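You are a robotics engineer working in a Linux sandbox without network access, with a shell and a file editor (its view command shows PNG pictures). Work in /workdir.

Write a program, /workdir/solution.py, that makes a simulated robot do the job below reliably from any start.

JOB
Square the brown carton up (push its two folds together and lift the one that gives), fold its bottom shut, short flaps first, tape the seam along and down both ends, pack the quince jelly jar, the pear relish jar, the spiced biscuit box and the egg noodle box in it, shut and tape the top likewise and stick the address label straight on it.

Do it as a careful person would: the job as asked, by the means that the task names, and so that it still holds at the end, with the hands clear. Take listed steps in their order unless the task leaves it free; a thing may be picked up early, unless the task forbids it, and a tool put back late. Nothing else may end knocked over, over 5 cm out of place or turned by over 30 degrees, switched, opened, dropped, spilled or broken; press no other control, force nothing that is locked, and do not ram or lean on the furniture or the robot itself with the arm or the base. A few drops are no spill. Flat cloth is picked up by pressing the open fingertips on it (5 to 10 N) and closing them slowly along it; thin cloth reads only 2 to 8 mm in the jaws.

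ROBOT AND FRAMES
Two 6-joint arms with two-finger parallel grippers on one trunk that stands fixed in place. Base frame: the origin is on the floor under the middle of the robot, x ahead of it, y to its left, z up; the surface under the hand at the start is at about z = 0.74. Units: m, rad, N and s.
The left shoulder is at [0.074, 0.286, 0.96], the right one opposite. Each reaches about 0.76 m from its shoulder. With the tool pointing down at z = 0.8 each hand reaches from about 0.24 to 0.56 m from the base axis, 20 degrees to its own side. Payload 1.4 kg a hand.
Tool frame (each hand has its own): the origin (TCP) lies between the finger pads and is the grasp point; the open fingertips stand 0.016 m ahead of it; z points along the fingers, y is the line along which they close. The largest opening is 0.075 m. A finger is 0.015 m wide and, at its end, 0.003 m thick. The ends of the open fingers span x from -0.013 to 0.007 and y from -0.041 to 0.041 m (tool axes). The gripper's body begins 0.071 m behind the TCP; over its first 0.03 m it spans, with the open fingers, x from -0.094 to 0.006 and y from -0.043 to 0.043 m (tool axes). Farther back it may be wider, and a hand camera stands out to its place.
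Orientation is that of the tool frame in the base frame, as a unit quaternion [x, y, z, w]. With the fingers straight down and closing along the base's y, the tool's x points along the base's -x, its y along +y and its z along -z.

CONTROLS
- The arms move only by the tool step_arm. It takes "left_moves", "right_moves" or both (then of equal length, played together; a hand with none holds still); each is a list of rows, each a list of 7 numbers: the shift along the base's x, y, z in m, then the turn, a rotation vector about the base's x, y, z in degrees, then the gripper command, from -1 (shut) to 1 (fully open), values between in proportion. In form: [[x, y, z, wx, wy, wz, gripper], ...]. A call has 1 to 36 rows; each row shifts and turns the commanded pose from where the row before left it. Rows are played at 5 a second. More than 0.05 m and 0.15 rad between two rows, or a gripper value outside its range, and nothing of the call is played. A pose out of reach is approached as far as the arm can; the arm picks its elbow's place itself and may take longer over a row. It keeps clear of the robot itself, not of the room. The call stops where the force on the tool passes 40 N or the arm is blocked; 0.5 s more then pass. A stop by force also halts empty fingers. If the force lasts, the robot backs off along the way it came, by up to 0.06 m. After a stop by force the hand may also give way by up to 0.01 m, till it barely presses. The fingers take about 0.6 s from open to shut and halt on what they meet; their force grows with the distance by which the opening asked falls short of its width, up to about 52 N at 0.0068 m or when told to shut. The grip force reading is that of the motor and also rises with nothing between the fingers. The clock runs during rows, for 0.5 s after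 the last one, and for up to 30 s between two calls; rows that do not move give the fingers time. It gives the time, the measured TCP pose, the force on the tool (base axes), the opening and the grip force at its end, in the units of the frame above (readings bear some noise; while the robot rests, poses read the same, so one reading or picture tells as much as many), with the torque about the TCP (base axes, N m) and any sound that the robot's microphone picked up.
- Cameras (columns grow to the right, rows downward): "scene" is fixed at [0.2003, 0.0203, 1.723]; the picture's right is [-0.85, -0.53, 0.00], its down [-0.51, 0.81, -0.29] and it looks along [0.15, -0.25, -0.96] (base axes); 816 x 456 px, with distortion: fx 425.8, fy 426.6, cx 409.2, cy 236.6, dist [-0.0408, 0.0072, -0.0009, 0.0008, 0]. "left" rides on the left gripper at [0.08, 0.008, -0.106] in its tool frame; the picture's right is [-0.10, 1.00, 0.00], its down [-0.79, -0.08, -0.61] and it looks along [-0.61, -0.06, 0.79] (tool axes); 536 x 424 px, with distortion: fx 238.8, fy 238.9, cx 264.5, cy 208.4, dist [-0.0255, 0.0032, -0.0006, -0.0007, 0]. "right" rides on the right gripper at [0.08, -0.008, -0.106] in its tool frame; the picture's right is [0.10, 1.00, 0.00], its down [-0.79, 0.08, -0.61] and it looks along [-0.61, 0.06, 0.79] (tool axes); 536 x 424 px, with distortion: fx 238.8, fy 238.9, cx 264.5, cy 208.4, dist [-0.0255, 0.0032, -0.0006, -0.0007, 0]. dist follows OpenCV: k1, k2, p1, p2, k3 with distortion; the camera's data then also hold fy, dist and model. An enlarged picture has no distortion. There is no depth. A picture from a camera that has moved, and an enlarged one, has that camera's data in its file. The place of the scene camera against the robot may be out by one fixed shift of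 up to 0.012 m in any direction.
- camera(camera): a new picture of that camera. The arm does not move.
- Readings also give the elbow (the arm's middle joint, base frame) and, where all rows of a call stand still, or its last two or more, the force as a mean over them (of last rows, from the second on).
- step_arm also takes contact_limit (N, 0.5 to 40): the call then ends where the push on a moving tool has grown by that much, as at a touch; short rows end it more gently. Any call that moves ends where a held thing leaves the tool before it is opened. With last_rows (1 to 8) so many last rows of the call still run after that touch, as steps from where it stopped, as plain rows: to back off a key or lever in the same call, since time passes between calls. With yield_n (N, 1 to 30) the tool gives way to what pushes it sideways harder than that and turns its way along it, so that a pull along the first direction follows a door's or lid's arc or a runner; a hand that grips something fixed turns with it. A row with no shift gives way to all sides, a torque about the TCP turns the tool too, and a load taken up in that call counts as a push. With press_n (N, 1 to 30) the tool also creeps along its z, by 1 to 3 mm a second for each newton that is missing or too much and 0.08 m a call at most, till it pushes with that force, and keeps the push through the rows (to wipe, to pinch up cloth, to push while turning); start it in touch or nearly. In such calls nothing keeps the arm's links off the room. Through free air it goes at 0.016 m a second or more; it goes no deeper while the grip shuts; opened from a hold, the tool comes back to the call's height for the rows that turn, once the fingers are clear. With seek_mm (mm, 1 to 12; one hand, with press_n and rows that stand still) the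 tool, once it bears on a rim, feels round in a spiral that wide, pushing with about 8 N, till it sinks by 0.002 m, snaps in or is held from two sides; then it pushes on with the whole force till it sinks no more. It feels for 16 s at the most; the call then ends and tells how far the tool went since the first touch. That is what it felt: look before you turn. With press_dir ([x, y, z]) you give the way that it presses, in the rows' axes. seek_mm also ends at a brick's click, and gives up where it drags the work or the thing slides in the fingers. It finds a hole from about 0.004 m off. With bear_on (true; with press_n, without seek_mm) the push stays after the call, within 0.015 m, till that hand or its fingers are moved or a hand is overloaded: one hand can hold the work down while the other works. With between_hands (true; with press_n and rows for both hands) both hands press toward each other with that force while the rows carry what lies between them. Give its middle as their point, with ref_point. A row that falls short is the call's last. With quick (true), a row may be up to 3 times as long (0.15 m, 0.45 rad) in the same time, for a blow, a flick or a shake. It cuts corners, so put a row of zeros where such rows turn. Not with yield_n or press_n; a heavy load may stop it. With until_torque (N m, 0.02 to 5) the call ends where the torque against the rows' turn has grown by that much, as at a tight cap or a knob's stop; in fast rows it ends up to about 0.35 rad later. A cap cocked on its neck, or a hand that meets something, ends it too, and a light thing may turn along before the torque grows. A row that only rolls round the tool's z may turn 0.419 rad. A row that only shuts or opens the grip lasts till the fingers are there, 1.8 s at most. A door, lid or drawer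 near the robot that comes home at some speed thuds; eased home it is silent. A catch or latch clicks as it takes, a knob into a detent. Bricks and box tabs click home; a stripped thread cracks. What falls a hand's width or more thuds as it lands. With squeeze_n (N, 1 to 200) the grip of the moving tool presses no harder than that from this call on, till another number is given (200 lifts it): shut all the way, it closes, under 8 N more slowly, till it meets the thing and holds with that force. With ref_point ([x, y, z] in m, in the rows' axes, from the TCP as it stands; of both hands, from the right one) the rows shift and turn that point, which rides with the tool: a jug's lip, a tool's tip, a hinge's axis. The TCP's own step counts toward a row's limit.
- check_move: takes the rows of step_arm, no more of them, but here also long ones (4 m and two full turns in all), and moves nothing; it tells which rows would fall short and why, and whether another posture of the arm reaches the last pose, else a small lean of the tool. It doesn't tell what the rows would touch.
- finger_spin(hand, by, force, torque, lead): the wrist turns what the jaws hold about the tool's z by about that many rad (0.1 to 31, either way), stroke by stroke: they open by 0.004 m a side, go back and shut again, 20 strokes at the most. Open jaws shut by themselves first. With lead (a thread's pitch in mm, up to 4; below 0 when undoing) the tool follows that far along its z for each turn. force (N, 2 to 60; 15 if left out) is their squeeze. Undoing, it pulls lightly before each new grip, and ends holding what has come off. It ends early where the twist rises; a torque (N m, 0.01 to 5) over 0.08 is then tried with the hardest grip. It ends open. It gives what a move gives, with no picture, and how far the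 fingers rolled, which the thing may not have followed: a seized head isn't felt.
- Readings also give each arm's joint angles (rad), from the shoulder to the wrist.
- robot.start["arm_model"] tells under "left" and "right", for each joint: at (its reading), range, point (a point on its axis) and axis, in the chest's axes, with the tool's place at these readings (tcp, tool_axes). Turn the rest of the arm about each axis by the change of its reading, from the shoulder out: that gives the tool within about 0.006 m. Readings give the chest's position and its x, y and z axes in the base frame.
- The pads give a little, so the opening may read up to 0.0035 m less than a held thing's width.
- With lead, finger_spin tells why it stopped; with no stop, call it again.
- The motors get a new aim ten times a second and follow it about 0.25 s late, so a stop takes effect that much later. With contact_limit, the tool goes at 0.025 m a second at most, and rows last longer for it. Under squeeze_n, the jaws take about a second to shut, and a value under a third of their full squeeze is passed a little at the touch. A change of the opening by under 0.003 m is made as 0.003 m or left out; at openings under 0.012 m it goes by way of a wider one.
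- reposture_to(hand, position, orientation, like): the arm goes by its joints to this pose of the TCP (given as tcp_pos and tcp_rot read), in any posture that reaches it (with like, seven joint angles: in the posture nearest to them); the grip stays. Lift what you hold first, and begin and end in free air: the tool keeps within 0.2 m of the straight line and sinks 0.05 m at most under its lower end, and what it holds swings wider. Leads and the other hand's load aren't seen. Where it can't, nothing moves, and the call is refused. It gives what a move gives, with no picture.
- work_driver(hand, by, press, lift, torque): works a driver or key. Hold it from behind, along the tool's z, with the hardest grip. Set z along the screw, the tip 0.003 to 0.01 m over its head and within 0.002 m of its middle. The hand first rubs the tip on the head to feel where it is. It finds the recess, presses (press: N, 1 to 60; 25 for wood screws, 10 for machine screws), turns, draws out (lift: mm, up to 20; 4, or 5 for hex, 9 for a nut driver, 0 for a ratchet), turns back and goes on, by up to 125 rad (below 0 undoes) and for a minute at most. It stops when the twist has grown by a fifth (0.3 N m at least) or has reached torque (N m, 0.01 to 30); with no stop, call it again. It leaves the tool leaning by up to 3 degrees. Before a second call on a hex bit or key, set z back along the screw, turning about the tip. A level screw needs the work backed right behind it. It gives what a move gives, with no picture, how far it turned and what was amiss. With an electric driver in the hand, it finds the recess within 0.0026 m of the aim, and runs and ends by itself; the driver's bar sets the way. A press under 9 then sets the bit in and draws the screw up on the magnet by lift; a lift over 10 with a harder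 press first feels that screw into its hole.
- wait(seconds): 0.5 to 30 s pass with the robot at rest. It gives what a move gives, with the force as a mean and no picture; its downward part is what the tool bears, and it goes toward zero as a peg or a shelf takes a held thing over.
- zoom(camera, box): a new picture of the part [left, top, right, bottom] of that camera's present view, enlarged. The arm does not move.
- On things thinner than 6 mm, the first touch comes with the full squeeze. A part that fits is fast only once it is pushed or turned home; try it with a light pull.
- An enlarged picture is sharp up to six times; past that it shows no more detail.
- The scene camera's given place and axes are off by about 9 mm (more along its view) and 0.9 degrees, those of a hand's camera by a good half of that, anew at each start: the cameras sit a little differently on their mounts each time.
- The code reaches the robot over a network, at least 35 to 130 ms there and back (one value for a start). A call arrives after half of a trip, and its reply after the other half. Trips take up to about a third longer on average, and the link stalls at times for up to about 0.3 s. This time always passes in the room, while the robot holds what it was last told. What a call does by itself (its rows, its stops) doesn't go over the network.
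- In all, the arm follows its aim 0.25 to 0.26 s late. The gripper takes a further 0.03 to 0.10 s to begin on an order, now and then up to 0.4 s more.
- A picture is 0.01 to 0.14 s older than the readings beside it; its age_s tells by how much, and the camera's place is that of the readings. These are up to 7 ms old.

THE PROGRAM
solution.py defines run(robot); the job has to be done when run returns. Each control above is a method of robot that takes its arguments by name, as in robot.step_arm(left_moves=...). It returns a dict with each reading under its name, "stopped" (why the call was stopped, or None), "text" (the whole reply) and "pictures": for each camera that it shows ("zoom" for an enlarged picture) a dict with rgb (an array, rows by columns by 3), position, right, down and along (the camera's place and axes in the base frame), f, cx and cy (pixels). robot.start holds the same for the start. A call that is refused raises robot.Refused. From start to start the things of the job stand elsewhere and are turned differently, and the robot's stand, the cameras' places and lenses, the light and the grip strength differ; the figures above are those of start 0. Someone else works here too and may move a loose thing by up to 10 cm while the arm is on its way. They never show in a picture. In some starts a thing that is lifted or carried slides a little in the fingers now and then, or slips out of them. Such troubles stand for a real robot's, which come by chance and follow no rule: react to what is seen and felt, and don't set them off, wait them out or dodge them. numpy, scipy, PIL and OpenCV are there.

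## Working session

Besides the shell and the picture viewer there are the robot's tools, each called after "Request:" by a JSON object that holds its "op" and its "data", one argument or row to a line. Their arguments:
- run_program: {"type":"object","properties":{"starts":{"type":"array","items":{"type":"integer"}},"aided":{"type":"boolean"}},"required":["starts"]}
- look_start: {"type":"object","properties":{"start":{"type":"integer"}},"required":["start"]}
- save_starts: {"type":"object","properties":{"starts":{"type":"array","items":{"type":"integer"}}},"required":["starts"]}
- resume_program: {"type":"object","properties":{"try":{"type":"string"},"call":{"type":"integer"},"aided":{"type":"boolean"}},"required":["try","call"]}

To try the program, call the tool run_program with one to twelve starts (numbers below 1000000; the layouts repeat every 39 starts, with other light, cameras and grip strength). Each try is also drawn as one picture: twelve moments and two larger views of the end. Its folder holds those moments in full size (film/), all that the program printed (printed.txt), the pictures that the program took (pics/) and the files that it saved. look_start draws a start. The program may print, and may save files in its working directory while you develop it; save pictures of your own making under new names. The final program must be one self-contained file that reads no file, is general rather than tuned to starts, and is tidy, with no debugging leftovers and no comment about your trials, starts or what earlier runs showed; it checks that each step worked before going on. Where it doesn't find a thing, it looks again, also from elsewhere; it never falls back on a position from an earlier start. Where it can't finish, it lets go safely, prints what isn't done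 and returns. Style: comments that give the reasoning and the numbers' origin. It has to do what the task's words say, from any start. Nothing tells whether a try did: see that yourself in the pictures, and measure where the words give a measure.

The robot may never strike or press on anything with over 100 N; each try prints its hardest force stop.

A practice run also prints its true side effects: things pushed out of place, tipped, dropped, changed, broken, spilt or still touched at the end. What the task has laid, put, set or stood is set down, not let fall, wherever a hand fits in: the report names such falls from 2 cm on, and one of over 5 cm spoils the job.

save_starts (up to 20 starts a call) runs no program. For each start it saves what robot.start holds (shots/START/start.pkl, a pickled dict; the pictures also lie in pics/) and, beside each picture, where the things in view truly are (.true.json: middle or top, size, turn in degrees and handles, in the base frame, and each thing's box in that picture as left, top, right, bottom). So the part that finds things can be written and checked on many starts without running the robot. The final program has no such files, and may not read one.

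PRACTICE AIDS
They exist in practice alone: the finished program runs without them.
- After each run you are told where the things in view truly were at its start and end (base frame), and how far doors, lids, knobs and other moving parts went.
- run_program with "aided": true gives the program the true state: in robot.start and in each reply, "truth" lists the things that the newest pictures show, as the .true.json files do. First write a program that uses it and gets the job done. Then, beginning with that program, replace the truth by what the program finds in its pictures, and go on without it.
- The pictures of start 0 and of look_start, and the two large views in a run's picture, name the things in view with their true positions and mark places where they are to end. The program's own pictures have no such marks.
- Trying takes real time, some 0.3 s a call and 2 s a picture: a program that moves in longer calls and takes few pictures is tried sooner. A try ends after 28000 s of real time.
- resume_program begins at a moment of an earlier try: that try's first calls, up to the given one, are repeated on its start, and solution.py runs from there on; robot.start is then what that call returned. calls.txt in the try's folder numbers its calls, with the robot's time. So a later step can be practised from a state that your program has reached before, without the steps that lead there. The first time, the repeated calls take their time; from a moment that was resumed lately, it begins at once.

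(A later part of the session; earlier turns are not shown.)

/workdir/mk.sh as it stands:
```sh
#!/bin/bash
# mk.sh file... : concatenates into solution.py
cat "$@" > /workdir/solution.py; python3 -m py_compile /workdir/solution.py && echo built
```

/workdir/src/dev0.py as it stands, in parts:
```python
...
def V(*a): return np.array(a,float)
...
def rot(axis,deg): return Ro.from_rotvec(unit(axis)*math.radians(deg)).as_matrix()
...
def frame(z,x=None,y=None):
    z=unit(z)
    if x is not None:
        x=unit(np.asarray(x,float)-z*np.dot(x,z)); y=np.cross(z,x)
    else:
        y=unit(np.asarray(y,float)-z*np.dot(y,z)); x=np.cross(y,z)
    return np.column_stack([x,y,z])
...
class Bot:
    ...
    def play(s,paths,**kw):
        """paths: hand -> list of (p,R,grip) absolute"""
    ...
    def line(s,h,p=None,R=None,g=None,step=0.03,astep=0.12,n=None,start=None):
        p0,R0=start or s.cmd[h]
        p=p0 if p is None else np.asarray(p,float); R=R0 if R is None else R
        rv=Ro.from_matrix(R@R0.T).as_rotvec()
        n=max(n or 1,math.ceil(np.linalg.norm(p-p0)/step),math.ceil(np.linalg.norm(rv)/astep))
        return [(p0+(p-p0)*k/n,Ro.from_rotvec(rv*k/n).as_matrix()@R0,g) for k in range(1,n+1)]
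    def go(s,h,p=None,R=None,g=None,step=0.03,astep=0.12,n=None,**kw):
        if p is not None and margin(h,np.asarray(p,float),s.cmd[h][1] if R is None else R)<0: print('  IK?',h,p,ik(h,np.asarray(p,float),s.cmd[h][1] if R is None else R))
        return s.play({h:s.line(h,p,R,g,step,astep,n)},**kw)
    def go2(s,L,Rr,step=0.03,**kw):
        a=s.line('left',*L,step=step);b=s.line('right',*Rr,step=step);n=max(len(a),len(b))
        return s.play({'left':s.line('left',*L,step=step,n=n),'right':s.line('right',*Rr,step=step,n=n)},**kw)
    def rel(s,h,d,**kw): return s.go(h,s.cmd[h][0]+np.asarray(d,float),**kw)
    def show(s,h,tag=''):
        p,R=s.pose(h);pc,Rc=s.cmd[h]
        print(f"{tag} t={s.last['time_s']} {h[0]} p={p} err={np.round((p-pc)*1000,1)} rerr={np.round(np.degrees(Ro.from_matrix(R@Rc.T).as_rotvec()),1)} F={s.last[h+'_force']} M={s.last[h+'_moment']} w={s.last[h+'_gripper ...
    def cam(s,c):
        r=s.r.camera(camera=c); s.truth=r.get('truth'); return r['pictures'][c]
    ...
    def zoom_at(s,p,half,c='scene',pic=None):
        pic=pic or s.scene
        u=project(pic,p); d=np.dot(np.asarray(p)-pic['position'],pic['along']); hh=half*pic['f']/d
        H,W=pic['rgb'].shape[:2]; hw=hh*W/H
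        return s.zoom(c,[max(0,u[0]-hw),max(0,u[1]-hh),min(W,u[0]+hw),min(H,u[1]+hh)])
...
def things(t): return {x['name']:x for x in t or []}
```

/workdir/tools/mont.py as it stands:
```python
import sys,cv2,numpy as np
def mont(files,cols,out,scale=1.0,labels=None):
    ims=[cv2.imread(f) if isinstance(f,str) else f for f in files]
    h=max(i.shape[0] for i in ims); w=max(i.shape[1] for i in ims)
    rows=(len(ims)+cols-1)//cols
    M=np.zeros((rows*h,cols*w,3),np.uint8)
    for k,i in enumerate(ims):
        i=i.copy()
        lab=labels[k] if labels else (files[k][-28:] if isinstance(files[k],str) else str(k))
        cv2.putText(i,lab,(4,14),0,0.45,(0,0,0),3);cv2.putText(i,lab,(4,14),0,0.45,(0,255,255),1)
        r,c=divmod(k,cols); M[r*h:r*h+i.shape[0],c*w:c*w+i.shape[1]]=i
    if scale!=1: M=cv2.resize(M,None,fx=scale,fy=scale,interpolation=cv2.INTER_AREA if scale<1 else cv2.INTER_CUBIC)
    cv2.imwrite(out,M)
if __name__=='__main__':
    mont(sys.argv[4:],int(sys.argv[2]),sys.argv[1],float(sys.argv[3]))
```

Request:
{"op": "run_program", "data": {
  "starts": [3]
}}

```text
start 3: the program ran to its end; ended at 38 s after 33 calls; force stops 0; side effects: none; picture: runs/004_start3/film.png
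truly, at the start (base frame, m): quince jelly jar middle [0.306, 0.101, 0.782], turned -90.0 degrees; brown carton inside top [0.377, -0.218, 0.811], turned -82.0 degrees; pear relish jar middle [0.306, 0.005, 0.782], turned -90.0 degrees; spiced biscuit box middle [0.391, 0.105, 0.776], turned -90.0 degrees; egg noodle box middle [0.391, -0.005, 0.781], turned -90.0 degrees; address label middle [0.511, 0.052, 0.823], turned -90.0 degrees; brown carton left bottom flap middle [0.337, -0.196, 0.748], turned to 0.0 degrees (shut 90.0, open 0.0); brown carton front bottom flap middle [0.337, -0.224, 0.742], turned to 0.0 degrees (shut 90.0, open 0.0); brown carton left wall middle [0.418, -0.185, 0.748], turned to 2.0 degrees (shut 90.0, open 0.0); brown carton back bottom flap middle [0.355, -0.357, 0.75], turned to 0.0 degrees (shut 90.0, open 0.0); brown carton back wall middle [0.44, -0.346, 0.75], turned to 178.0 degrees (shut 90.0, open 0.0); brown carton left top flap middle [0.498, -0.174, 0.748], turned to 0.0 degrees (shut 90.0, open 0.0); brown carton front top flap middle [0.506, -0.201, 0.742], turned to 0.0 degrees (shut 90.0, open 0.0); brown carton back top flap middle [0.524, -0.335, 0.75], turned to 0.0 degrees (shut 90.0, open 0.0); parts board middle [0.436, 0.053, 0.744], turned -90.0 degrees; label feeder middle [0.537, 0.052, 0.785], turned -90.0 degrees
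truly, at the end (base frame, m): brown carton middle [0.422, -0.212, 0.742], turned -82.0 degrees; quince jelly jar middle [0.306, 0.101, 0.782], turned -90.0 degrees; brown carton inside top [0.377, -0.218, 0.811], turned -82.0 degrees; pear relish jar middle [0.306, 0.005, 0.782], turned -90.0 degrees; spiced biscuit box middle [0.391, 0.105, 0.776], turned -90.0 degrees; egg noodle box middle [0.391, -0.005, 0.781], turned -90.0 degrees; address label middle [0.511, 0.052, 0.823], turned -90.0 degrees; brown carton left bottom flap middle [0.337, -0.196, 0.748], turned to 0.0 degrees (shut 90.0, open 0.0); label feeder middle [0.537, 0.052, 0.785], turned -90.0 degrees; parts board middle [0.436, 0.053, 0.744], turned -90.0 degrees; brown carton front bottom flap middle [0.337, -0.224, 0.742], turned to 0.0 degrees (shut 90.0, open 0.0); brown carton left wall middle [0.418, -0.185, 0.748], turned to 2.0 degrees (shut 90.0, open 0.0); brown carton left top flap middle [0.498, -0.174, 0.748], turned to 0.0 degrees (shut 90.0, open 0.0); brown carton back bottom flap middle [0.355, -0.357, 0.75], turned to 0.0 degrees (shut 90.0, open 0.0); brown carton front top flap middle [0.506, -0.201, 0.742], turned to 0.0 degrees (shut 90.0, open 0.0); brown carton back wall middle [0.44, -0.346, 0.75], turned to 178.0 degrees (shut 90.0, open 0.0)
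truly, parts that move: brown carton left bottom flap turns from 90 (shut) to 0 (open) degrees: 0 at the start, 0 to 0 on the way, 0 at the end; brown carton front bottom flap turns from 90 (shut) to 0 (open) degrees: 0 at the start, 0 to 0 on the way, 0 at the end; brown carton left wall turns from 90 (shut) to 0 (open) degrees: 2 at the start, 2 to 2 on the way, 2 at the end; brown carton back bottom flap turns from 90 (shut) to 0 (open) degrees: 0 at the start, 0 to 0 on the way, 0 at the end; brown carton back wall turns from 90 (shut) to 0 (open) degrees: 178 at the start, 178 to 178 on the way, 178 at the end; brown carton left top flap turns from 90 (shut) to 0 (open) degrees: 0 at the start, 0 to 0 on the way, 0 at the end; brown carton front top flap turns from 90 (shut) to 0 (open) degrees: 0 at the start, 0 to 0 on the way, 0 at the end; brown carton back top flap turns from 90 (shut) to 0 (open) degrees: 0 at the start, 0 to 0 on the way, 0 at the end
still t=1.0 r p=[ 0.33   -0.2166  0.9658] err=[ 0.1 -0.2  0. ] rerr=[0. 0. 0.] F=[0.1, -0.8, -0.4] M=[0.01, 0.02, 0.01] w=0.0749 gf=0.1
still t=2.0 r p=[ 0.33   -0.2166  0.9658] err=[ 0.1 -0.2  0. ] rerr=[0. 0. 0.] F=[1.0, 0.0, -0.4] M=[0.01, 0.0, 0.04] w=0.0749 gf=0.1
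still t=3.1 r p=[ 0.33   -0.2166  0.9658] err=[ 0.1 -0.2  0. ] rerr=[0. 0. 0.] F=[-0.7, 0.5, -0.1] M=[0.02, -0.02, 0.0] w=0.0749 gf=0.1
 t=6.1 r p=[ 0.3995 -0.5481  0.933 ] err=[-0.5  1.9  3. ] rerr=[-0.7 -0.3 -0.2] F=[-6.4, 3.9, -2.7] M=[-0.06, 0.0, -0.05] w=0.0749 gf=0.1
  IK? right [ 0.5  -0.55  0.88] None
 t=7.1 r p=[ 0.4489 -0.5567  0.9091] err=[-51.1  -6.7  29.1] rerr=[-1.7 -2.2  0.1] F=[-9.1, 5.0, -3.3] M=[-0.15, -0.23, 0.07] w=0.0749 gf=0.0
  IK? right [ 0.56 -0.55  0.87] None
 t=8.0 r p=[ 0.4488 -0.5548  0.9067] err=[-111.2   -4.8   36.7] rerr=[-1.5 -1.8  0.1] F=[-3.2, 2.9, -1.5] M=[-0.12, -0.15, 0.03] w=0.0749 gf=0.2
 t=9.8 r p=[ 0.3063 -0.5494  0.9044] err=[-113.7    0.6   34.4] rerr=[-0.3  0.5  0. ] F=[5.8, -3.8, 0.3] M=[0.02, 0.06, -0.11] w=0.0749 gf=0.0
 t=11.1 r p=[ 0.2174 -0.55    0.9048] err=[-112.6    0.    34.8] rerr=[-0.5  0.3  0. ] F=[3.8, -2.8, 0.0] M=[0.0, 0.07, -0.08] w=0.0749 gf=0.1
 t=16.8 r p=[ 0.3873 -0.4385  0.8412] err=[-112.7    1.5   41.2] rerr=[-0.6 -0.2  0.7] F=[-1.9, 1.6, 1.2] M=[0.01, 0.02, 0.05] w=0.0749 gf=0.0
 t=18.7 r p=[ 0.3841 -0.4388  0.8238] err=[-115.9    1.2   33.8] rerr=[ 0.4  0.9 -0.1] F=[-0.5, -1.4, -0.9] M=[0.06, -0.03, 0.03] w=0.0749 gf=0.0
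 t=20.5 r p=[ 0.2655 -0.4597  0.8252] err=[-114.5    0.3   35.2] rerr=[-0.4  0.9 -0.4] F=[3.4, -0.1, 0.0] M=[-0.03, 0.06, -0.05] w=0.0749 gf=0.1
 t=29.6 l p=[0.3974 0.1211 0.9985] err=[-2.6  1.1 -1.5] rerr=[0.4 0.3 0.7] F=[-5.2, 0.2, -1.6] M=[0.07, 0.09, 0.07] w=0.0749 gf=0.0
 t=31.9 r p=[ 0.262  -0.1017  0.9887] err=[-118.    -1.7   38.7] rerr=[ 0.2 -0.3  0. ] F=[-1.2, -2.7, -1.5] M=[0.04, 0.02, 0.06] w=0.0 gf=37.6
 t=35.6 r p=[ 0.2656 -0.0989  0.984 ] err=[-114.4    1.1   34. ] rerr=[-0.  -0.2 -0.6] F=[1.1, 0.8, 1.6] M=[0.01, -0.03, -0.06] w=0.0742 gf=0.1
 t=37.7 r p=[ 0.2651 -0.0989  0.9838] err=[-114.9    1.1   33.8] rerr=[-0.  -0.2 -0.3] F=[0.8, 2.0, 0.6] M=[-0.03, -0.02, 0.02] w=0.0 gf=40.1
```

```bash
cd /workdir; P=runs/004_start3/pics; ls $P/*.png; python3 tools/mont.py view/a.jpg 3 1.2 $(ls $P/*.png | grep -v 000_ | grep -v zoom); python3 tools/mont.py view/b.jpg 2 1 $(ls $P/*zoom.png)
```

```text
runs/004_start3/pics/000_left.png
runs/004_start3/pics/000_right.png
runs/004_start3/pics/000_scene.png
runs/004_start3/pics/007_right.png
runs/004_start3/pics/009_right.png
runs/004_start3/pics/011_right.png
runs/004_start3/pics/014_right.png
runs/004_start3/pics/018_right.png
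runs/004_start3/pics/020_right.png
runs/004_start3/pics/022_right.png
runs/004_start3/pics/028_left.png
runs/004_start3/pics/030_left.png
runs/004_start3/pics/031_right.png
runs/004_start3/pics/034_left.png
runs/004_start3/pics/036_left.png
runs/004_start3/pics/037_zoom.png
runs/004_start3/pics/038_zoom.png
runs/004_start3/pics/039_zoom.png
```

View /workdir/view/a.jpg

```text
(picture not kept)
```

View /workdir/view/b.jpg

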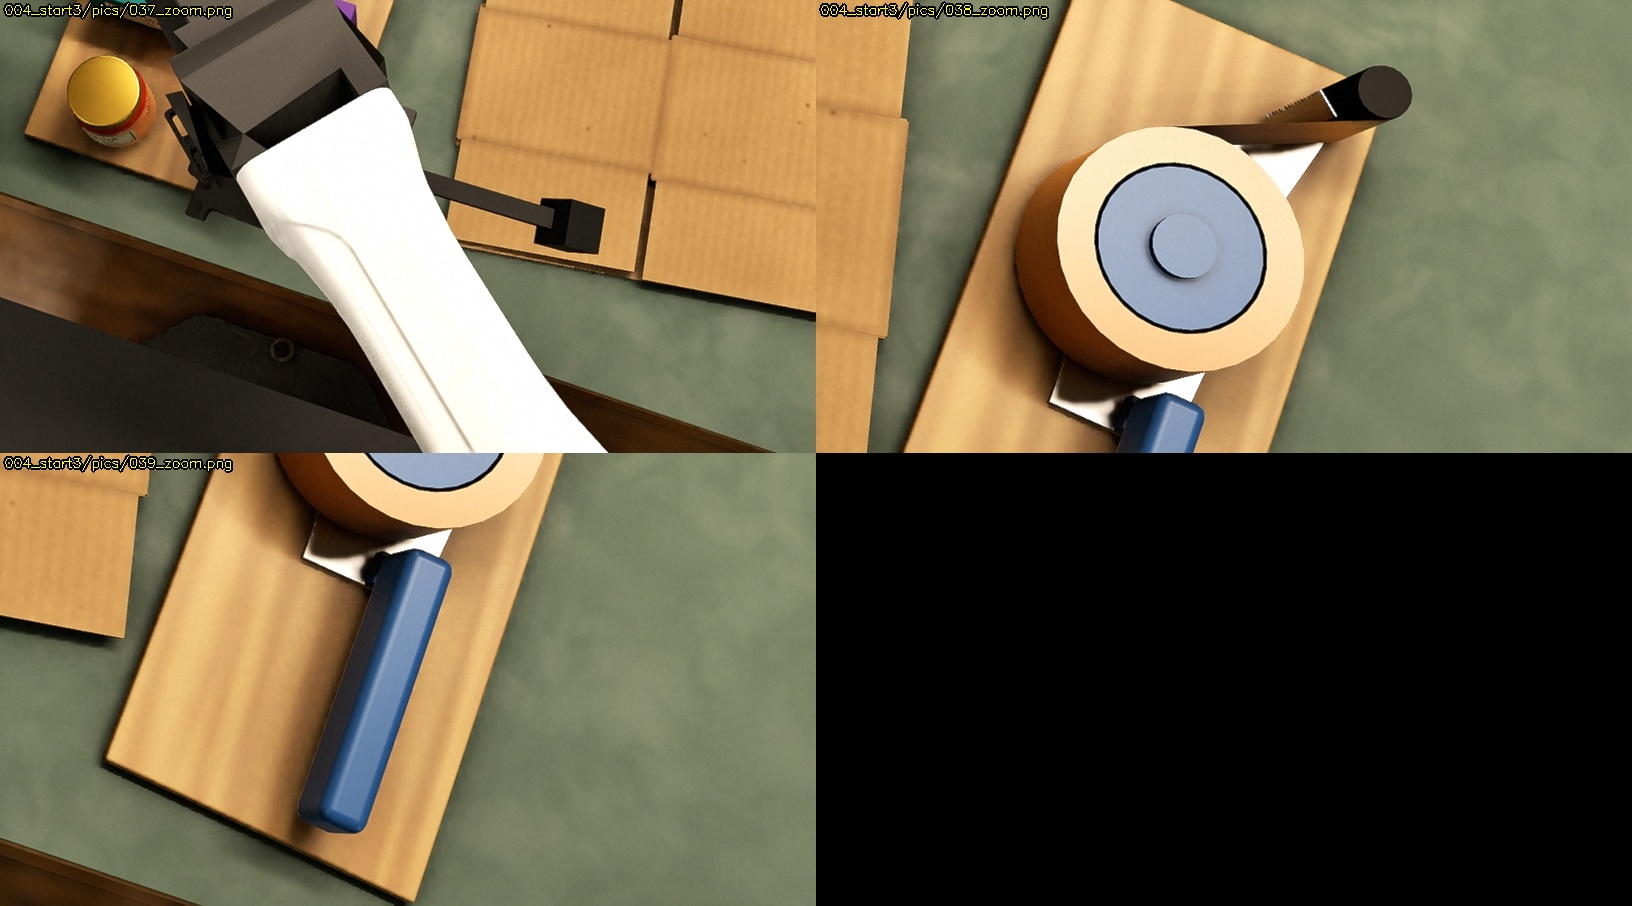

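```bash
cd /workdir; cat >> src/dev0.py <<'E'
def tr(b,tag='',t=None):
    T=things(t if t is not None else b.last.get('truth'))
    s=tag
    for n,x in T.items():
        if n=='brown carton': s+=f" C={x['centre']} yaw={x['yaw']} tilt={x['tilt']} sz={x['size']}"
    for n,x in sorted(T.items()):
        if 'now' in x: s+=f" {''.join(w[:2] for w in n.split()[2:])}={x['now']}"
    print(s)
E
cat > exp/e2.py <<'E'
def run(robot):
    b=Bot(robot); b.scene=robot.start['pictures']['scene']
    c=V(0.419,-0.125,0.74); yaw=-85
    e=rot(Z,yaw)@X; t=np.cross(Z,e)
    Lf=c-0.095*e; Rf=c+0.23*e
    RL=frame(-Z+math.tan(math.radians(15))*e,x=-t)
    RR=frame(-Z-math.tan(math.radians(15))*e,x=-t)
    tip=V(-0.003,0,0.016)
    b.go2((Lf-0.02*e+0.15*Z-RL@tip,RL,-1),(Rf+0.02*e+0.15*Z-RR@tip,RR,-1))
    b.cam('scene'); tr(b,'',b.truth)
    b.go2((Lf-0.02*e+0.025*Z-RL@tip,RL,-1),(Rf+0.02*e+0.025*Z-RR@tip,RR,-1))
    b.show('left');b.show('right')
    b.cam('left');b.cam('right')
    for h in('left','right'):
        b.rel(h,[0,0,-0.045],contact_limit=4,step=0.005); b.show(h,'touch')
        print(b.last['text'][-300:])
        b.go(h,n=2); b.show(h,'still')
    b.cam('left');b.cam('right'); b.cam('scene')
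    for k in range(14):
        b.play({'left':b.line('left',b.cmd['left'][0]+0.003*e),'right':b.line('right',b.cmd['right'][0]-0.003*e)})
        b.show('left');b.show('right');tr(b)
    b.cam('left');b.cam('right'); b.zoom_at(c+0.06*e,0.2)
E
./mk.sh src/dev0.py exp/e2.py
```

```text
built
```

Request:
{"op": "run_program", "data": {
  "starts": [7],
  "aided": true
}}

```text
start 7: the program ran to its end; ended at 22 s after 29 calls; force stops 0; side effects: parcel left is still touched; parcel right is still touched; picture: runs/005_start7/film.png
truly, at the start (base frame, m): brown carton middle [0.419, -0.125, 0.742], turned -85.0 degrees; quince jelly jar middle [0.312, 0.181, 0.782], turned -88.0 degrees; brown carton inside top [0.375, -0.129, 0.811], turned -85.0 degrees; pear relish jar middle [0.315, 0.085, 0.782], turned -88.0 degrees; spiced biscuit box middle [0.396, 0.188, 0.776], turned -88.0 degrees; egg noodle box middle [0.4, 0.078, 0.781], turned -88.0 degrees; address label middle [0.518, 0.14, 0.823], turned -88.0 degrees; brown carton left bottom flap middle [0.336, -0.105, 0.748], turned to 0.0 degrees (shut 90.0, open 0.0); brown carton front bottom flap middle [0.335, -0.133, 0.742], turned to 0.0 degrees (shut 90.0, open 0.0); brown carton left wall middle [0.417, -0.098, 0.748], turned to 2.0 degrees (shut 90.0, open 0.0); parts board middle [0.443, 0.137, 0.744], turned -88.0 degrees; brown carton back bottom flap middle [0.348, -0.268, 0.75], turned to 0.0 degrees (shut 90.0, open 0.0); label feeder middle [0.544, 0.141, 0.785], turned -88.0 degrees; brown carton back wall middle [0.432, -0.259, 0.75], turned to 178.0 degrees (shut 90.0, open 0.0); brown carton left top flap middle [0.498, -0.09, 0.748], turned to 0.0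 degrees (shut 90.0, open 0.0); brown carton front top flap middle [0.504, -0.117, 0.742], turned to 0.0 degrees (shut 90.0, open 0.0)
truly, at the end (base frame, m): brown carton middle [0.419, -0.119, 0.742], turned -84.0 degrees; quince jelly jar middle [0.312, 0.181, 0.782], turned -88.0 degrees; brown carton inside top [0.374, -0.123, 0.811], turned -84.0 degrees; pear relish jar middle [0.315, 0.085, 0.782], turned -88.0 degrees; egg noodle box middle [0.4, 0.078, 0.781], turned -88.0 degrees; address label middle [0.518, 0.14, 0.823], turned -88.0 degrees; brown carton left wall middle [0.416, -0.091, 0.748], turned to 2.0 degrees (shut 90.0, open 0.0); brown carton right wall middle [0.435, -0.281, 0.744], turned to 2.0 degrees (shut 90.0, open 0.0); brown carton left top flap middle [0.497, -0.083, 0.748], turned to 0.0 degrees (shut 90.0, open 0.0); brown carton back wall middle [0.432, -0.253, 0.75], turned to 178.0 degrees (shut 90.0, open 0.0); brown carton left bottom flap middle [0.335, -0.099, 0.748], turned to 0.0 degrees (shut 90.0, open 0.0); brown carton right bottom flap middle [0.354, -0.288, 0.744], turned to -0.0 degrees (shut 90.0, open 0.0); brown carton front top flap middle [0.503, -0.11, 0.742], turned to 0.0 degrees (shut 90.0, open 0.0); brown carton front bottom flap middle [0.334, -0.127, 0.742], turned to 0.0 degrees (shut 90.0, open 0.0); brown carton back bottom flap middle [0.347, -0.261, 0.75], turned to 0.0 degrees (shut 90.0, open 0.0); brown carton back top flap middle [0.517, -0.244, 0.75], turned to 0.0 degrees (shut 90.0, open 0.0)
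truly, parts that move: brown carton left bottom flap turns from 90 (shut) to 0 (open) degrees: 0 at the start, 0 to 0 on the way, 0 at the end; brown carton front bottom flap turns from 90 (shut) to 0 (open) degrees: 0 at the start, 0 to 0 on the way, 0 at the end; brown carton left wall turns from 90 (shut) to 0 (open) degrees: 2 at the start, 2 to 2 on the way, 2 at the end; brown carton back bottom flap turns from 90 (shut) to 0 (open) degrees: 0 at the start, 0 to 0 on the way, 0 at the end; brown carton back wall turns from 90 (shut) to 0 (open) degrees: 178 at the start, 178 to 178 on the way, 178 at the end; brown carton left top flap turns from 90 (shut) to 0 (open) degrees: 0 at the start, 0 to 0 on the way, 0 at the end; brown carton front top flap turns from 90 (shut) to 0 (open) degrees: 0 at the start, 0 to 0 on the way, 0 at the end; brown carton back top flap turns from 90 (shut) to 0 (open) degrees: 0 at the start, 0 to 0 on the way, 0 at the end
03, -0.02] w=0.0 gf=44.4
 t=17.9 r p=[ 0.4398 -0.3621  0.7569] err=[ 1.1 -9.  -1.2] rerr=[-1.5 -0.4 -0.2] F=[3.3, -2.4, 1.0] M=[-0.07, -0.02, -0.01] w=0.0 gf=44.7
 C=[0.42, -0.127, 0.742] yaw=-85.0 tilt=0 sz=[0.19, 0.101, 0.004] babofl=0.0 batofl=0.0 bawa=178.0 frtofl=0.0 lebofl=0.0 letofl=0.0 lewa=2.0 ribofl=-0.0 riwa=2.0
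 t=18.6 l p=[ 0.4161 -0.0362  0.7639] err=[1.8 0.7 5.6] rerr=[-0.4 -0.2 -0.3] F=[-3.9, 3.2, 1.7] M=[-0.05, -0.02, -0.07] w=0.0 gf=44.1
 t=18.6 r p=[ 0.4396 -0.3602  0.7571] err=[  1.1 -10.1  -1. ] rerr=[-1.7 -0.4 -0.1] F=[4.2, -3.0, 1.4] M=[0.01, 0.0, 0.04] w=0.0 gf=44.6
 C=[0.42, -0.127, 0.742] yaw=-85.0 tilt=0 sz=[0.19, 0.101, 0.004] babofl=0.0 bawa=178.0 frbofl=0.0 frtofl=0.0 lebofl=0.0 letofl=0.0 lewa=2.0 ribofl=-0.0 riwa=2.0
 t=19.4 l p=[ 0.4168 -0.0391  0.7642] err=[2.2 0.8 5.9] rerr=[-0.3 -0.2 -0.2] F=[-4.2, 4.7, 2.1] M=[-0.03, 0.01, 0.0] w=0.0 gf=44.6
 t=19.4 r p=[ 0.4393 -0.3579  0.7569] err=[  1.1 -10.8  -1.2] rerr=[-1.9 -0.4 -0.3] F=[3.7, -3.7, 1.5] M=[-0.01, -0.08, 0.05] w=0.0 gf=44.8
 C=[0.419, -0.125, 0.742] yaw=-85.0 tilt=0 sz=[0.19, 0.101, 0.004] babofl=0.0 bawa=178.0 frbofl=0.0 frtofl=0.0 lebofl=0.0 letofl=0.0 lewa=2.0 ribofl=-0.0 riwa=2.0
 t=20.1 l p=[ 0.4168 -0.0409  0.7642] err=[2.  2.  5.9] rerr=[-0.2 -0.  -0.2] F=[-3.3, 3.2, 1.6] M=[0.01, 0.05, -0.07] w=0.0 gf=44.6
 t=20.1 r p=[ 0.4394 -0.3565  0.7571] err=[  1.4 -12.4  -1. ] rerr=[-2.1 -0.4 -0.2] F=[4.5, -3.6, 1.2] M=[-0.02, -0.05, 0.04] w=0.0 gf=44.0
 C=[0.419, -0.124, 0.742] yaw=-84.0 tilt=0 sz=[0.19, 0.101, 0.004] babofl=0.0 bawa=178.0 frbofl=0.0 frtofl=0.0 lebofl=0.0 letofl=0.0 lewa=2.0 ribofl=-0.0 riwa=2.0
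 t=20.8 l p=[ 0.417  -0.0439  0.7647] err=[1.9 2.  6.4] rerr=[-0.1 -0.1 -0.2] F=[-4.0, 4.3, 1.0] M=[-0.02, 0.01, -0.04] w=0.0 gf=44.4
 t=20.8 r p=[ 0.4394 -0.3539  0.757 ] err=[  1.7 -12.8  -1.1] rerr=[-2.3 -0.4 -0.2] F=[3.4, -3.3, 0.2] M=[-0.03, 0.0, -0.01] w=0.0 gf=44.7
 C=[0.419, -0.121, 0.742] yaw=-84.0 tilt=0 sz=[0.19, 0.101, 0.004] babofl=0.0 bawa=178.0 frbofl=0.0 frtofl=0.0 lebofl=0.0 letofl=0.0 lewa=2.0 ribofl=-0.0 riwa=2.0
 t=21.6 l p=[ 0.4172 -0.0464  0.7647] err=[1.8 2.4 6.4] rerr=[-0.1 -0.1 -0.2] F=[-4.1, 3.5, 0.4] M=[0.0, 0.0, -0.06] w=0.0 gf=44.2
 t=21.6 r p=[ 0.4392 -0.3511  0.7571] err=[  1.8 -12.9  -1. ] rerr=[-2.2 -0.5 -0.1] F=[2.9, -3.9, 1.1] M=[-0.05, -0.08, 0.01] w=0.0 gf=44.6
 C=[0.419, -0.119, 0.742] yaw=-84.0 tilt=0 sz=[0.19, 0.101, 0.004] babofl=0.0 bawa=178.0 frbofl=0.0 frtofl=0.0 lebofl=0.0 letofl=0.0 lewa=2.0 ribofl=-0.0 riwa=2.0
```

```bash
cd /workdir; R=$(ls -d runs/* | tail -1); head -32 $R/printed.txt | cut -c1-200; python3 tools/mont.py view/a.jpg 3 0.7 $(ls $R/pics/*.png | grep -v 000_ | tail -6)
```

```text
 C=[0.419, -0.125, 0.742] yaw=-85.0 tilt=0 sz=[0.19, 0.101, 0.004] babofl=0.0 batofl=0.0 bawa=178.0 lebofl=0.0 letofl=0.0 lewa=2.0
 t=4.2 l p=[ 0.41   -0.0058  0.7864] err=[4.4 0.8 5.9] rerr=[ 0.1 -0.9 -0.1] F=[-1.4, 0.2, 2.1] M=[0.05, 0.01, -0.01] w=0.0 gf=44.9
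 t=4.2 r p=[ 0.4403 -0.3798  0.7859] err=[ 2.1 -1.4  5.4] rerr=[-0.8 -0.6  0. ] F=[-0.8, 0.4, 1.4] M=[-0.03, 0.06, -0.02] w=0.0 gf=44.2
  STOP stopped in row 9 (left hand): the force on the tool changed by as much as was asked; the commanded pose now lies on the row's line, as far along as the tool got
touch t=6.6 l p=[ 0.4117 -0.007   0.7583] err=[0. 0. 0.] rerr=[0. 0. 0.] F=[0.1, -0.2, 0.3] M=[0.13, -0.02, 0.0] w=0.0 gf=44.8
 the tool's z of: [2.793, -1.396]
chest position: [0.0001, -0.0001, 0.9601]
chest axes: [[1.0, 0.0, 0.0], [0.0, 1.0, 0.0], [0.0, 0.0, 1.0]]
stopped in row 9 (left hand): the force on the tool changed by as much as was asked; the commanded pose now lies on the row's line, as far along as the tool got
still t=7.5 l p=[ 0.4117 -0.007   0.7584] err=[0.  0.  0.1] rerr=[0. 0. 0.] F=[0.1, 0.5, 1.0] M=[0.05, -0.03, -0.02] w=0.0 gf=44.5
  STOP stopped in row 10 (right hand): the force on the tool changed by as much as was asked; the commanded pose now lies on the row's line, as far along as the tool got
touch t=10.0 r p=[ 0.4411 -0.38    0.7581] err=[0. 0. 0.] rerr=[0. 0. 0.] F=[1.3, 0.0, 0.3] M=[0.05, 0.05, -0.01] w=0.0 gf=44.6
he tool's z of: [2.443, -1.745]
chest position: [0.0001, -0.0001, 0.9601]
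chest axes: [[1.0, 0.0, 0.0], [0.0, 1.0, 0.0], [0.0, 0.0, 1.0]]
stopped in row 10 (right hand): the force on the tool changed by as much as was asked; the commanded pose now lies on the row's line, as far along as the tool got
still t=11.0 r p=[ 0.4408 -0.38    0.7576] err=[-0.3  0.  -0.5] rerr=[0. 0. 0.] F=[1.5, 0.3, 0.2] M=[0.0, 0.04, 0.0] w=0.0 gf=44.8
 t=11.9 l p=[ 0.4127 -0.0083  0.76  ] err=[0.7 1.7 1.7] rerr=[ 0.  -0.1 -0.1] F=[-2.4, 1.6, 0.3] M=[-0.03, -0.02, 0.0] w=0.0 gf=44.6
 t=11.9 r p=[ 0.4412 -0.3789  0.757 ] err=[ 0.4 -1.9 -1.1] rerr=[-0.1 -0.1 -0. ] F=[3.2, -2.7, 1.2] M=[0.06, -0.02, 0.01] w=0.0 gf=44.6
 C=[0.419, -0.125, 0.742] yaw=-85.0 tilt=0 sz=[0.19, 0.101, 0.004] bawa=178.0 frtofl=0.0 lebofl=0.0 letofl=0.0 lewa=2.0 ribofl=-0.0 riwa=2.0
 t=12.6 l p=[ 0.4145 -0.0126  0.7629] err=[2.3 0.4 4.6] rerr=[-0.3 -0.5 -0.2] F=[-3.2, 2.9, 1.6] M=[-0.01, -0.03, -0.06] w=0.0 gf=44.3
 t=12.6 r p=[ 0.441  -0.3785  0.757 ] err=[ 0.4 -4.5 -1.1] rerr=[-0.2 -0.2 -0.3] F=[3.2, -2.9, 0.6] M=[0.02, -0.03, 0.02] w=0.0 gf=44.3
 C=[0.419, -0.125, 0.742] yaw=-85.0 tilt=0 sz=[0.19, 0.101, 0.004] bawa=178.0 frtofl=0.0 lebofl=0.0 letofl=0.0 lewa=2.0 ribofl=-0.0 riwa=2.0
 t=13.4 l p=[ 0.414  -0.0157  0.7624] err=[1.5 0.3 4.1] rerr=[-0.3 -0.4 -0.2] F=[-3.1, 2.1, -0.2] M=[-0.04, -0.02, -0.01] w=0.0 gf=44.0
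 t=13.4 r p=[ 0.441  -0.3769  0.7568] err=[ 0.7 -5.9 -1.3] rerr=[-0.7 -0.2 -0.1] F=[3.8, -2.0, -0.1] M=[0.02, -0.04, 0.01] w=0.0 gf=44.4
 C=[0.419, -0.125, 0.742] yaw=-85.0 tilt=0 sz=[0.19, 0.101, 0.004] bawa=178.0 frtofl=0.0 lebofl=0.0 letofl=0.0 lewa=2.0 ribofl=-0.0 riwa=2.0
 t=14.1 l p=[ 0.4148 -0.0186  0.7624] err=[2.1 0.4 4.1] rerr=[-0.3 -0.4 -0.2] F=[-5.1, 4.4, 1.1] M=[-0.02, -0.01, -0.04] w=0.0 gf=44.1
 t=14.1 r p=[ 0.4409 -0.3754  0.7567] err=[ 0.8 -7.4 -1.4] rerr=[-1.2 -0.3 -0.2] F=[3.3, -3.9, 1.2] M=[0.03, -0.05, 0.02] w=0.0 gf=44.2
 C=[0.419, -0.125, 0.742] yaw=-85.0 tilt=0 sz=[0.19, 0.101, 0.004] bawa=178.0 frtofl=0.0 lebofl=0.0 letofl=0.0 lewa=2.0 ribofl=-0.0 riwa=2.0
 t=14.9 l p=[ 0.4147 -0.0215  0.7628] err=[1.7 0.4 4.5] rerr=[-0.4 -0.4 -0.3] F=[-5.9, 3.8, 1.3] M=[-0.05, -0.03, -0.04] w=0.0 gf=44.4
 t=14.9 r p=[ 0.4407 -0.3741  0.757 ] err=[ 0.9 -9.  -1.1] rerr=[-1.3 -0.1 -0.3] F=[2.9, -3.7, 0.4] M=[-0.08, -0.04, -0.02] w=0.0 gf=44.5
 C=[0.419, -0.125, 0.742] yaw=-85.0 tilt=0 sz=[0.19, 0.101, 0.004] bawa=178.0 frtofl=0.0 lebofl=0.0 letofl=0.0 lewa=2.0 ribofl=-0.0 riwa=2.0
```

View /workdir/view/a.jpg

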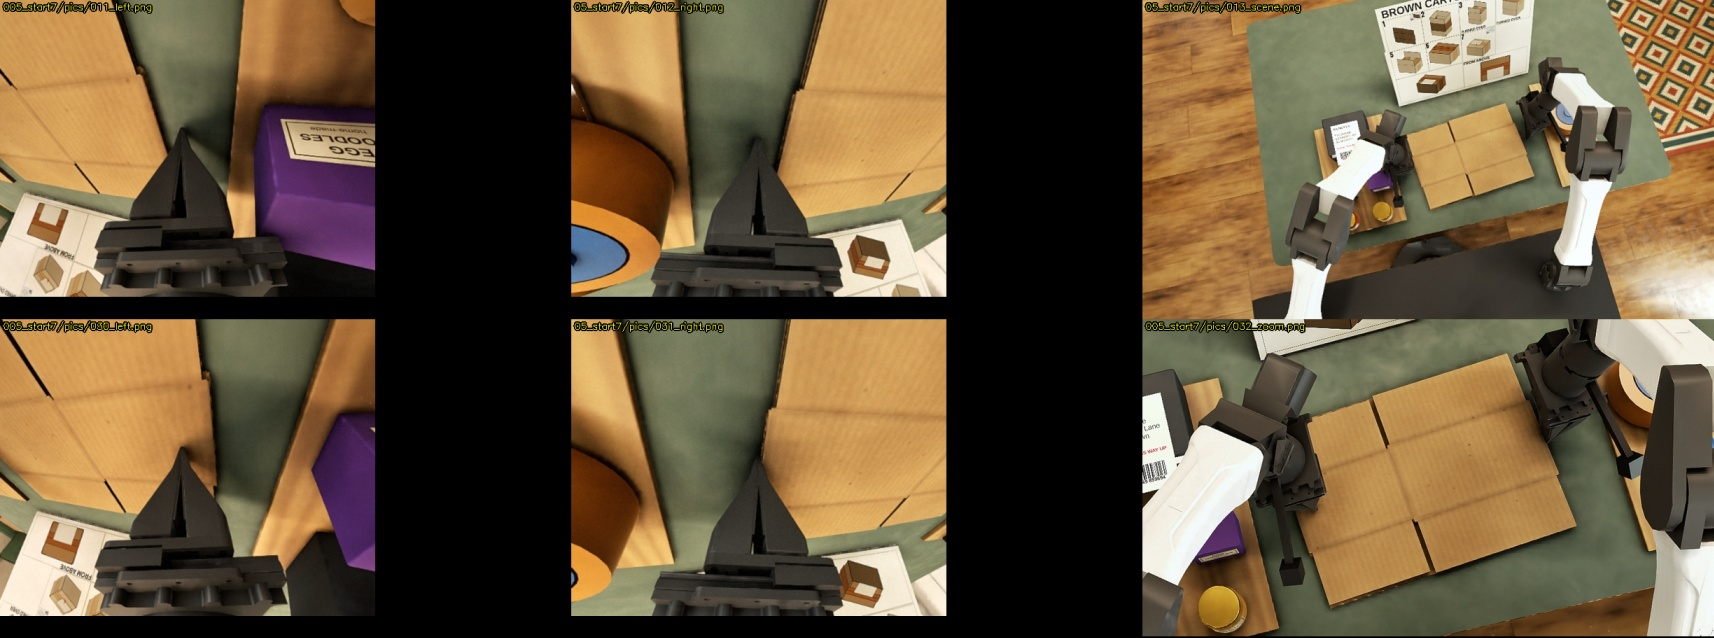

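```bash
cd /workdir; cat > exp/e2.py <<'E'
def run(robot):
    T0=time.time()
    b=Bot(robot); b.scene=robot.start['pictures']['scene']
    c=V(0.419,-0.125,0.74); yaw=-85
    e=rot(Z,yaw)@X; t=np.cross(Z,e)
    Lf=c-0.095*e; Rf=c+0.23*e
    RL=frame(-Z+math.tan(math.radians(15))*e,x=-t)
    RR=frame(-Z-math.tan(math.radians(15))*e,x=-t)
    tip=V(-0.003,0,0.016)
    b.go2((Lf-0.012*e+0.15*Z-RL@tip,RL,-1),(Rf+0.012*e+0.15*Z-RR@tip,RR,-1))
    b.go2((Lf-0.012*e+0.025*Z-RL@tip,RL,-1),(Rf+0.012*e+0.025*Z-RR@tip,RR,-1))
    b.go2((Lf-0.012*e-0.010*Z-RL@tip,RL,-1),(Rf+0.012*e-0.010*Z-RR@tip,RR,-1),step=0.005)
    b.show('left');b.show('right'); print('real',time.time()-T0)
    for k in range(14):
        b.play({'left':b.line('left',b.cmd['left'][0]+0.004*e),'right':b.line('right',b.cmd['right'][0]-0.006*e+(0.002*Z if k>4 else 0))})
        b.show('left');b.show('right');tr(b)
        T=things(b.last['truth'])
        a=[x['now'] for n,x in T.items() if n.endswith('left wall')]
        if a and a[0]>10: break
    print('real',time.time()-T0)
    b.cam('left');print('real',time.time()-T0);b.cam('right'); b.zoom_at(c+0.06*e,0.2)
    print('real',time.time()-T0)
E
./mk.sh src/dev0.py exp/e2.py
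```

```text
built
```

Request:
{"op": "run_program", "data": {
  "starts": [7],
  "aided": true
}}

```text
start 7: the program ran to its end; ended at 17 s after 20 calls; force stops 0; side effects: parcel is still touched; parcel back is still touched; parcel left is still touched; picture: runs/006_start7/film.png
truly, at the start (base frame, m): brown carton middle [0.419, -0.125, 0.742], turned -85.0 degrees; quince jelly jar middle [0.312, 0.181, 0.782], turned -88.0 degrees; brown carton inside top [0.375, -0.129, 0.811], turned -85.0 degrees; pear relish jar middle [0.315, 0.085, 0.782], turned -88.0 degrees; spiced biscuit box middle [0.396, 0.188, 0.776], turned -88.0 degrees; egg noodle box middle [0.4, 0.078, 0.781], turned -88.0 degrees; address label middle [0.518, 0.14, 0.823], turned -88.0 degrees; brown carton left bottom flap middle [0.336, -0.105, 0.748], turned to 0.0 degrees (shut 90.0, open 0.0); brown carton front bottom flap middle [0.335, -0.133, 0.742], turned to 0.0 degrees (shut 90.0, open 0.0); brown carton left wall middle [0.417, -0.098, 0.748], turned to 2.0 degrees (shut 90.0, open 0.0); parts board middle [0.443, 0.137, 0.744], turned -88.0 degrees; brown carton back bottom flap middle [0.348, -0.268, 0.75], turned to 0.0 degrees (shut 90.0, open 0.0); label feeder middle [0.544, 0.141, 0.785], turned -88.0 degrees; brown carton back wall middle [0.432, -0.259, 0.75], turned to 178.0 degrees (shut 90.0, open 0.0); brown carton left top flap middle [0.498, -0.09, 0.748], turned to 0.0 degrees (shut 90.0, open 0.0); brown carton front top flap middle [0.504, -0.117, 0.742], turned to 0.0 degrees (shut 90.0, open 0.0)
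truly, at the end (base frame, m): brown carton middle [0.42, -0.123, 0.742], turned -84.0 degrees; quince jelly jar middle [0.312, 0.181, 0.782], turned -88.0 degrees; brown carton inside top [0.376, -0.128, 0.811], turned -84.0 degrees; pear relish jar middle [0.315, 0.085, 0.782], turned -88.0 degrees; egg noodle box middle [0.4, 0.078, 0.781], turned -88.0 degrees; address label middle [0.518, 0.14, 0.823], turned -88.0 degrees; brown carton right wall middle [0.437, -0.285, 0.744], turned to 2.0 degrees (shut 90.0, open 0.0); brown carton left wall middle [0.417, -0.096, 0.748], turned to 2.0 degrees (shut 90.0, open 0.0); brown carton back wall middle [0.434, -0.257, 0.75], turned to 178.0 degrees (shut 90.0, open 0.0); brown carton left top flap middle [0.498, -0.087, 0.748], turned to 0.0 degrees (shut 90.0, open 0.0); brown carton right bottom flap middle [0.356, -0.293, 0.744], turned to -0.0 degrees (shut 90.0, open 0.0); brown carton left bottom flap middle [0.337, -0.104, 0.748], turned to 0.0 degrees (shut 90.0, open 0.0); brown carton back top flap middle [0.519, -0.249, 0.75], turned to 0.0 degrees (shut 90.0, open 0.0); brown carton back bottom flap middle [0.35, -0.266, 0.75], turned to 0.0 degrees (shut 90.0, open 0.0); brown carton front top flap middle [0.505, -0.114, 0.742], turned to 0.0 degrees (shut 90.0, open 0.0); brown carton front bottom flap middle [0.336, -0.132, 0.742], turned to 0.1 degrees (shut 90.0, open 0.0)
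truly, parts that move: brown carton left bottom flap turns from 90 (shut) to 0 (open) degrees: 0 at the start, 0 to 0 on the way, 0 at the end; brown carton front bottom flap turns from 90 (shut) to 0 (open) degrees: 0 at the start, 0 to 0.1 on the way, 0.1 at the end; brown carton left wall turns from 90 (shut) to 0 (open) degrees: 2 at the start, 2 to 2 on the way, 2 at the end; brown carton back bottom flap turns from 90 (shut) to 0 (open) degrees: 0 at the start, 0 to 0 on the way, 0 at the end; brown carton back wall turns from 90 (shut) to 0 (open) degrees: 178 at the start, 178 to 178 on the way, 178 at the end; brown carton left top flap turns from 90 (shut) to 0 (open) degrees: 0 at the start, 0 to 0 on the way, 0 at the end; brown carton front top flap turns from 90 (shut) to 0 (open) degrees: 0 at the start, 0 to 0 on the way, 0 at the end; brown carton back top flap turns from 90 (shut) to 0 (open) degrees: 0 at the start, 0 to 0 on the way, 0 at the end
 t=13.2 r p=[ 0.4416 -0.3549  0.7561] err=[  8.8 -38.2   2.6] rerr=[-6.2 -1.9 -0.7] F=[2.0, -8.3, 2.9] M=[0.09, -0.04, 0.0] w=0.0 gf=44.1
 C=[0.419, -0.125, 0.742] yaw=-85.0 tilt=0 sz=[0.19, 0.101, 0.004] babofl=0.0 batofl=0.0 bawa=178.0 frbofl=0.0 frtofl=0.0 lebofl=0.0 letofl=0.0 lewa=2.0
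 t=14.0 l p=[ 0.4095 -0.0286  0.7562] err=[-0.3 25.8 10.7] rerr=[3.8 1.3 0.8] F=[-3.5, 9.5, 6.2] M=[-0.05, -0.06, 0.03] w=0.0 gf=44.2
 t=14.0 r p=[ 0.4414 -0.3538  0.7563] err=[  9.2 -43.1   0.8] rerr=[-7.3 -2.1 -0.6] F=[4.2, -10.8, 2.3] M=[0.09, 0.02, -0.03] w=0.0 gf=44.8
 C=[0.419, -0.125, 0.742] yaw=-85.0 tilt=0 sz=[0.19, 0.101, 0.004] babofl=0.0 batofl=0.0 bawa=178.0 frbofl=0.0 frtofl=0.0 lebofl=0.0 letofl=0.0 lewa=2.0
 t=14.7 l p=[ 0.4096 -0.0289  0.7563] err=[-0.6 29.5 10.8] rerr=[4.5 1.5 0.7] F=[-4.6, 9.5, 6.7] M=[-0.05, -0.06, 0.03] w=0.0 gf=44.1
 t=14.7 r p=[ 0.4414 -0.3533  0.7564] err=[  9.7 -48.6  -1.1] rerr=[-8.4 -2.1 -0.6] F=[2.5, -10.9, 2.2] M=[0.03, -0.01, -0.02] w=0.0 gf=44.5
 C=[0.419, -0.125, 0.742] yaw=-84.0 tilt=0 sz=[0.19, 0.101, 0.004] babofl=0.0 batofl=0.0 bawa=178.0 frbofl=0.0 frtofl=0.0 lebofl=0.0 letofl=0.0 lewa=2.0
 t=15.5 l p=[ 0.4095 -0.0291  0.7563] err=[-1.  33.3 10.8] rerr=[5.3 1.8 0.8] F=[-4.4, 10.3, 6.6] M=[-0.07, -0.06, 0.04] w=0.0 gf=44.5
 t=15.5 r p=[ 0.4417 -0.3523  0.7564] err=[ 10.5 -53.6  -3.1] rerr=[-9.5 -2.3 -0.6] F=[2.4, -12.9, 1.5] M=[0.14, -0.01, 0.01] w=0.0 gf=43.9
 C=[0.42, -0.125, 0.742] yaw=-84.0 tilt=0 sz=[0.19, 0.101, 0.004] babofl=0.0 batofl=0.0 bawa=178.0 frbofl=0.0 frtofl=0.0 lebofl=0.0 letofl=0.0 lewa=2.0
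 t=16.2 l p=[ 0.4095 -0.0295  0.7563] err=[-1.4 36.8 10.8] rerr=[6.  2.  0.9] F=[-3.2, 9.8, 7.0] M=[-0.05, -0.05, 0.04] w=0.0 gf=44.6
 t=16.2 r p=[ 0.442  -0.3516  0.7568] err=[ 11.3 -58.8  -4.7] rerr=[-10.5  -2.4  -0.5] F=[2.2, -13.1, 1.0] M=[0.16, 0.0, 0.04] w=0.0 gf=45.1
 C=[0.42, -0.124, 0.742] yaw=-84.0 tilt=0 sz=[0.19, 0.101, 0.004] babofl=0.0 batofl=0.0 bawa=178.0 frbofl=0.0 frtofl=0.0 lebofl=0.0 letofl=0.0 lewa=2.0
 t=17.1 l p=[ 0.4096 -0.0288  0.7564] err=[-1.6 41.5 10.9] rerr=[7.  2.3 1.1] F=[-7.8, 14.4, 7.6] M=[-0.02, -0.04, 0.03] w=0.0 gf=44.6
 t=17.1 r p=[ 0.4438 -0.35    0.757 ] err=[ 13.7 -63.2  -6.5] rerr=[-11.5  -3.1  -0.5] F=[4.0, -14.0, 0.0] M=[0.09, 0.09, 0.06] w=0.0 gf=43.9
 C=[0.42, -0.123, 0.742] yaw=-84.0 tilt=0 sz=[0.19, 0.101, 0.004] babofl=0.0 batofl=0.0 bawa=178.0 frbofl=0.1 frtofl=0.0 lebofl=0.0 letofl=0.0 lewa=2.0
real 30.817954301834106
real 31.87812829017639
real 33.251333475112915
```

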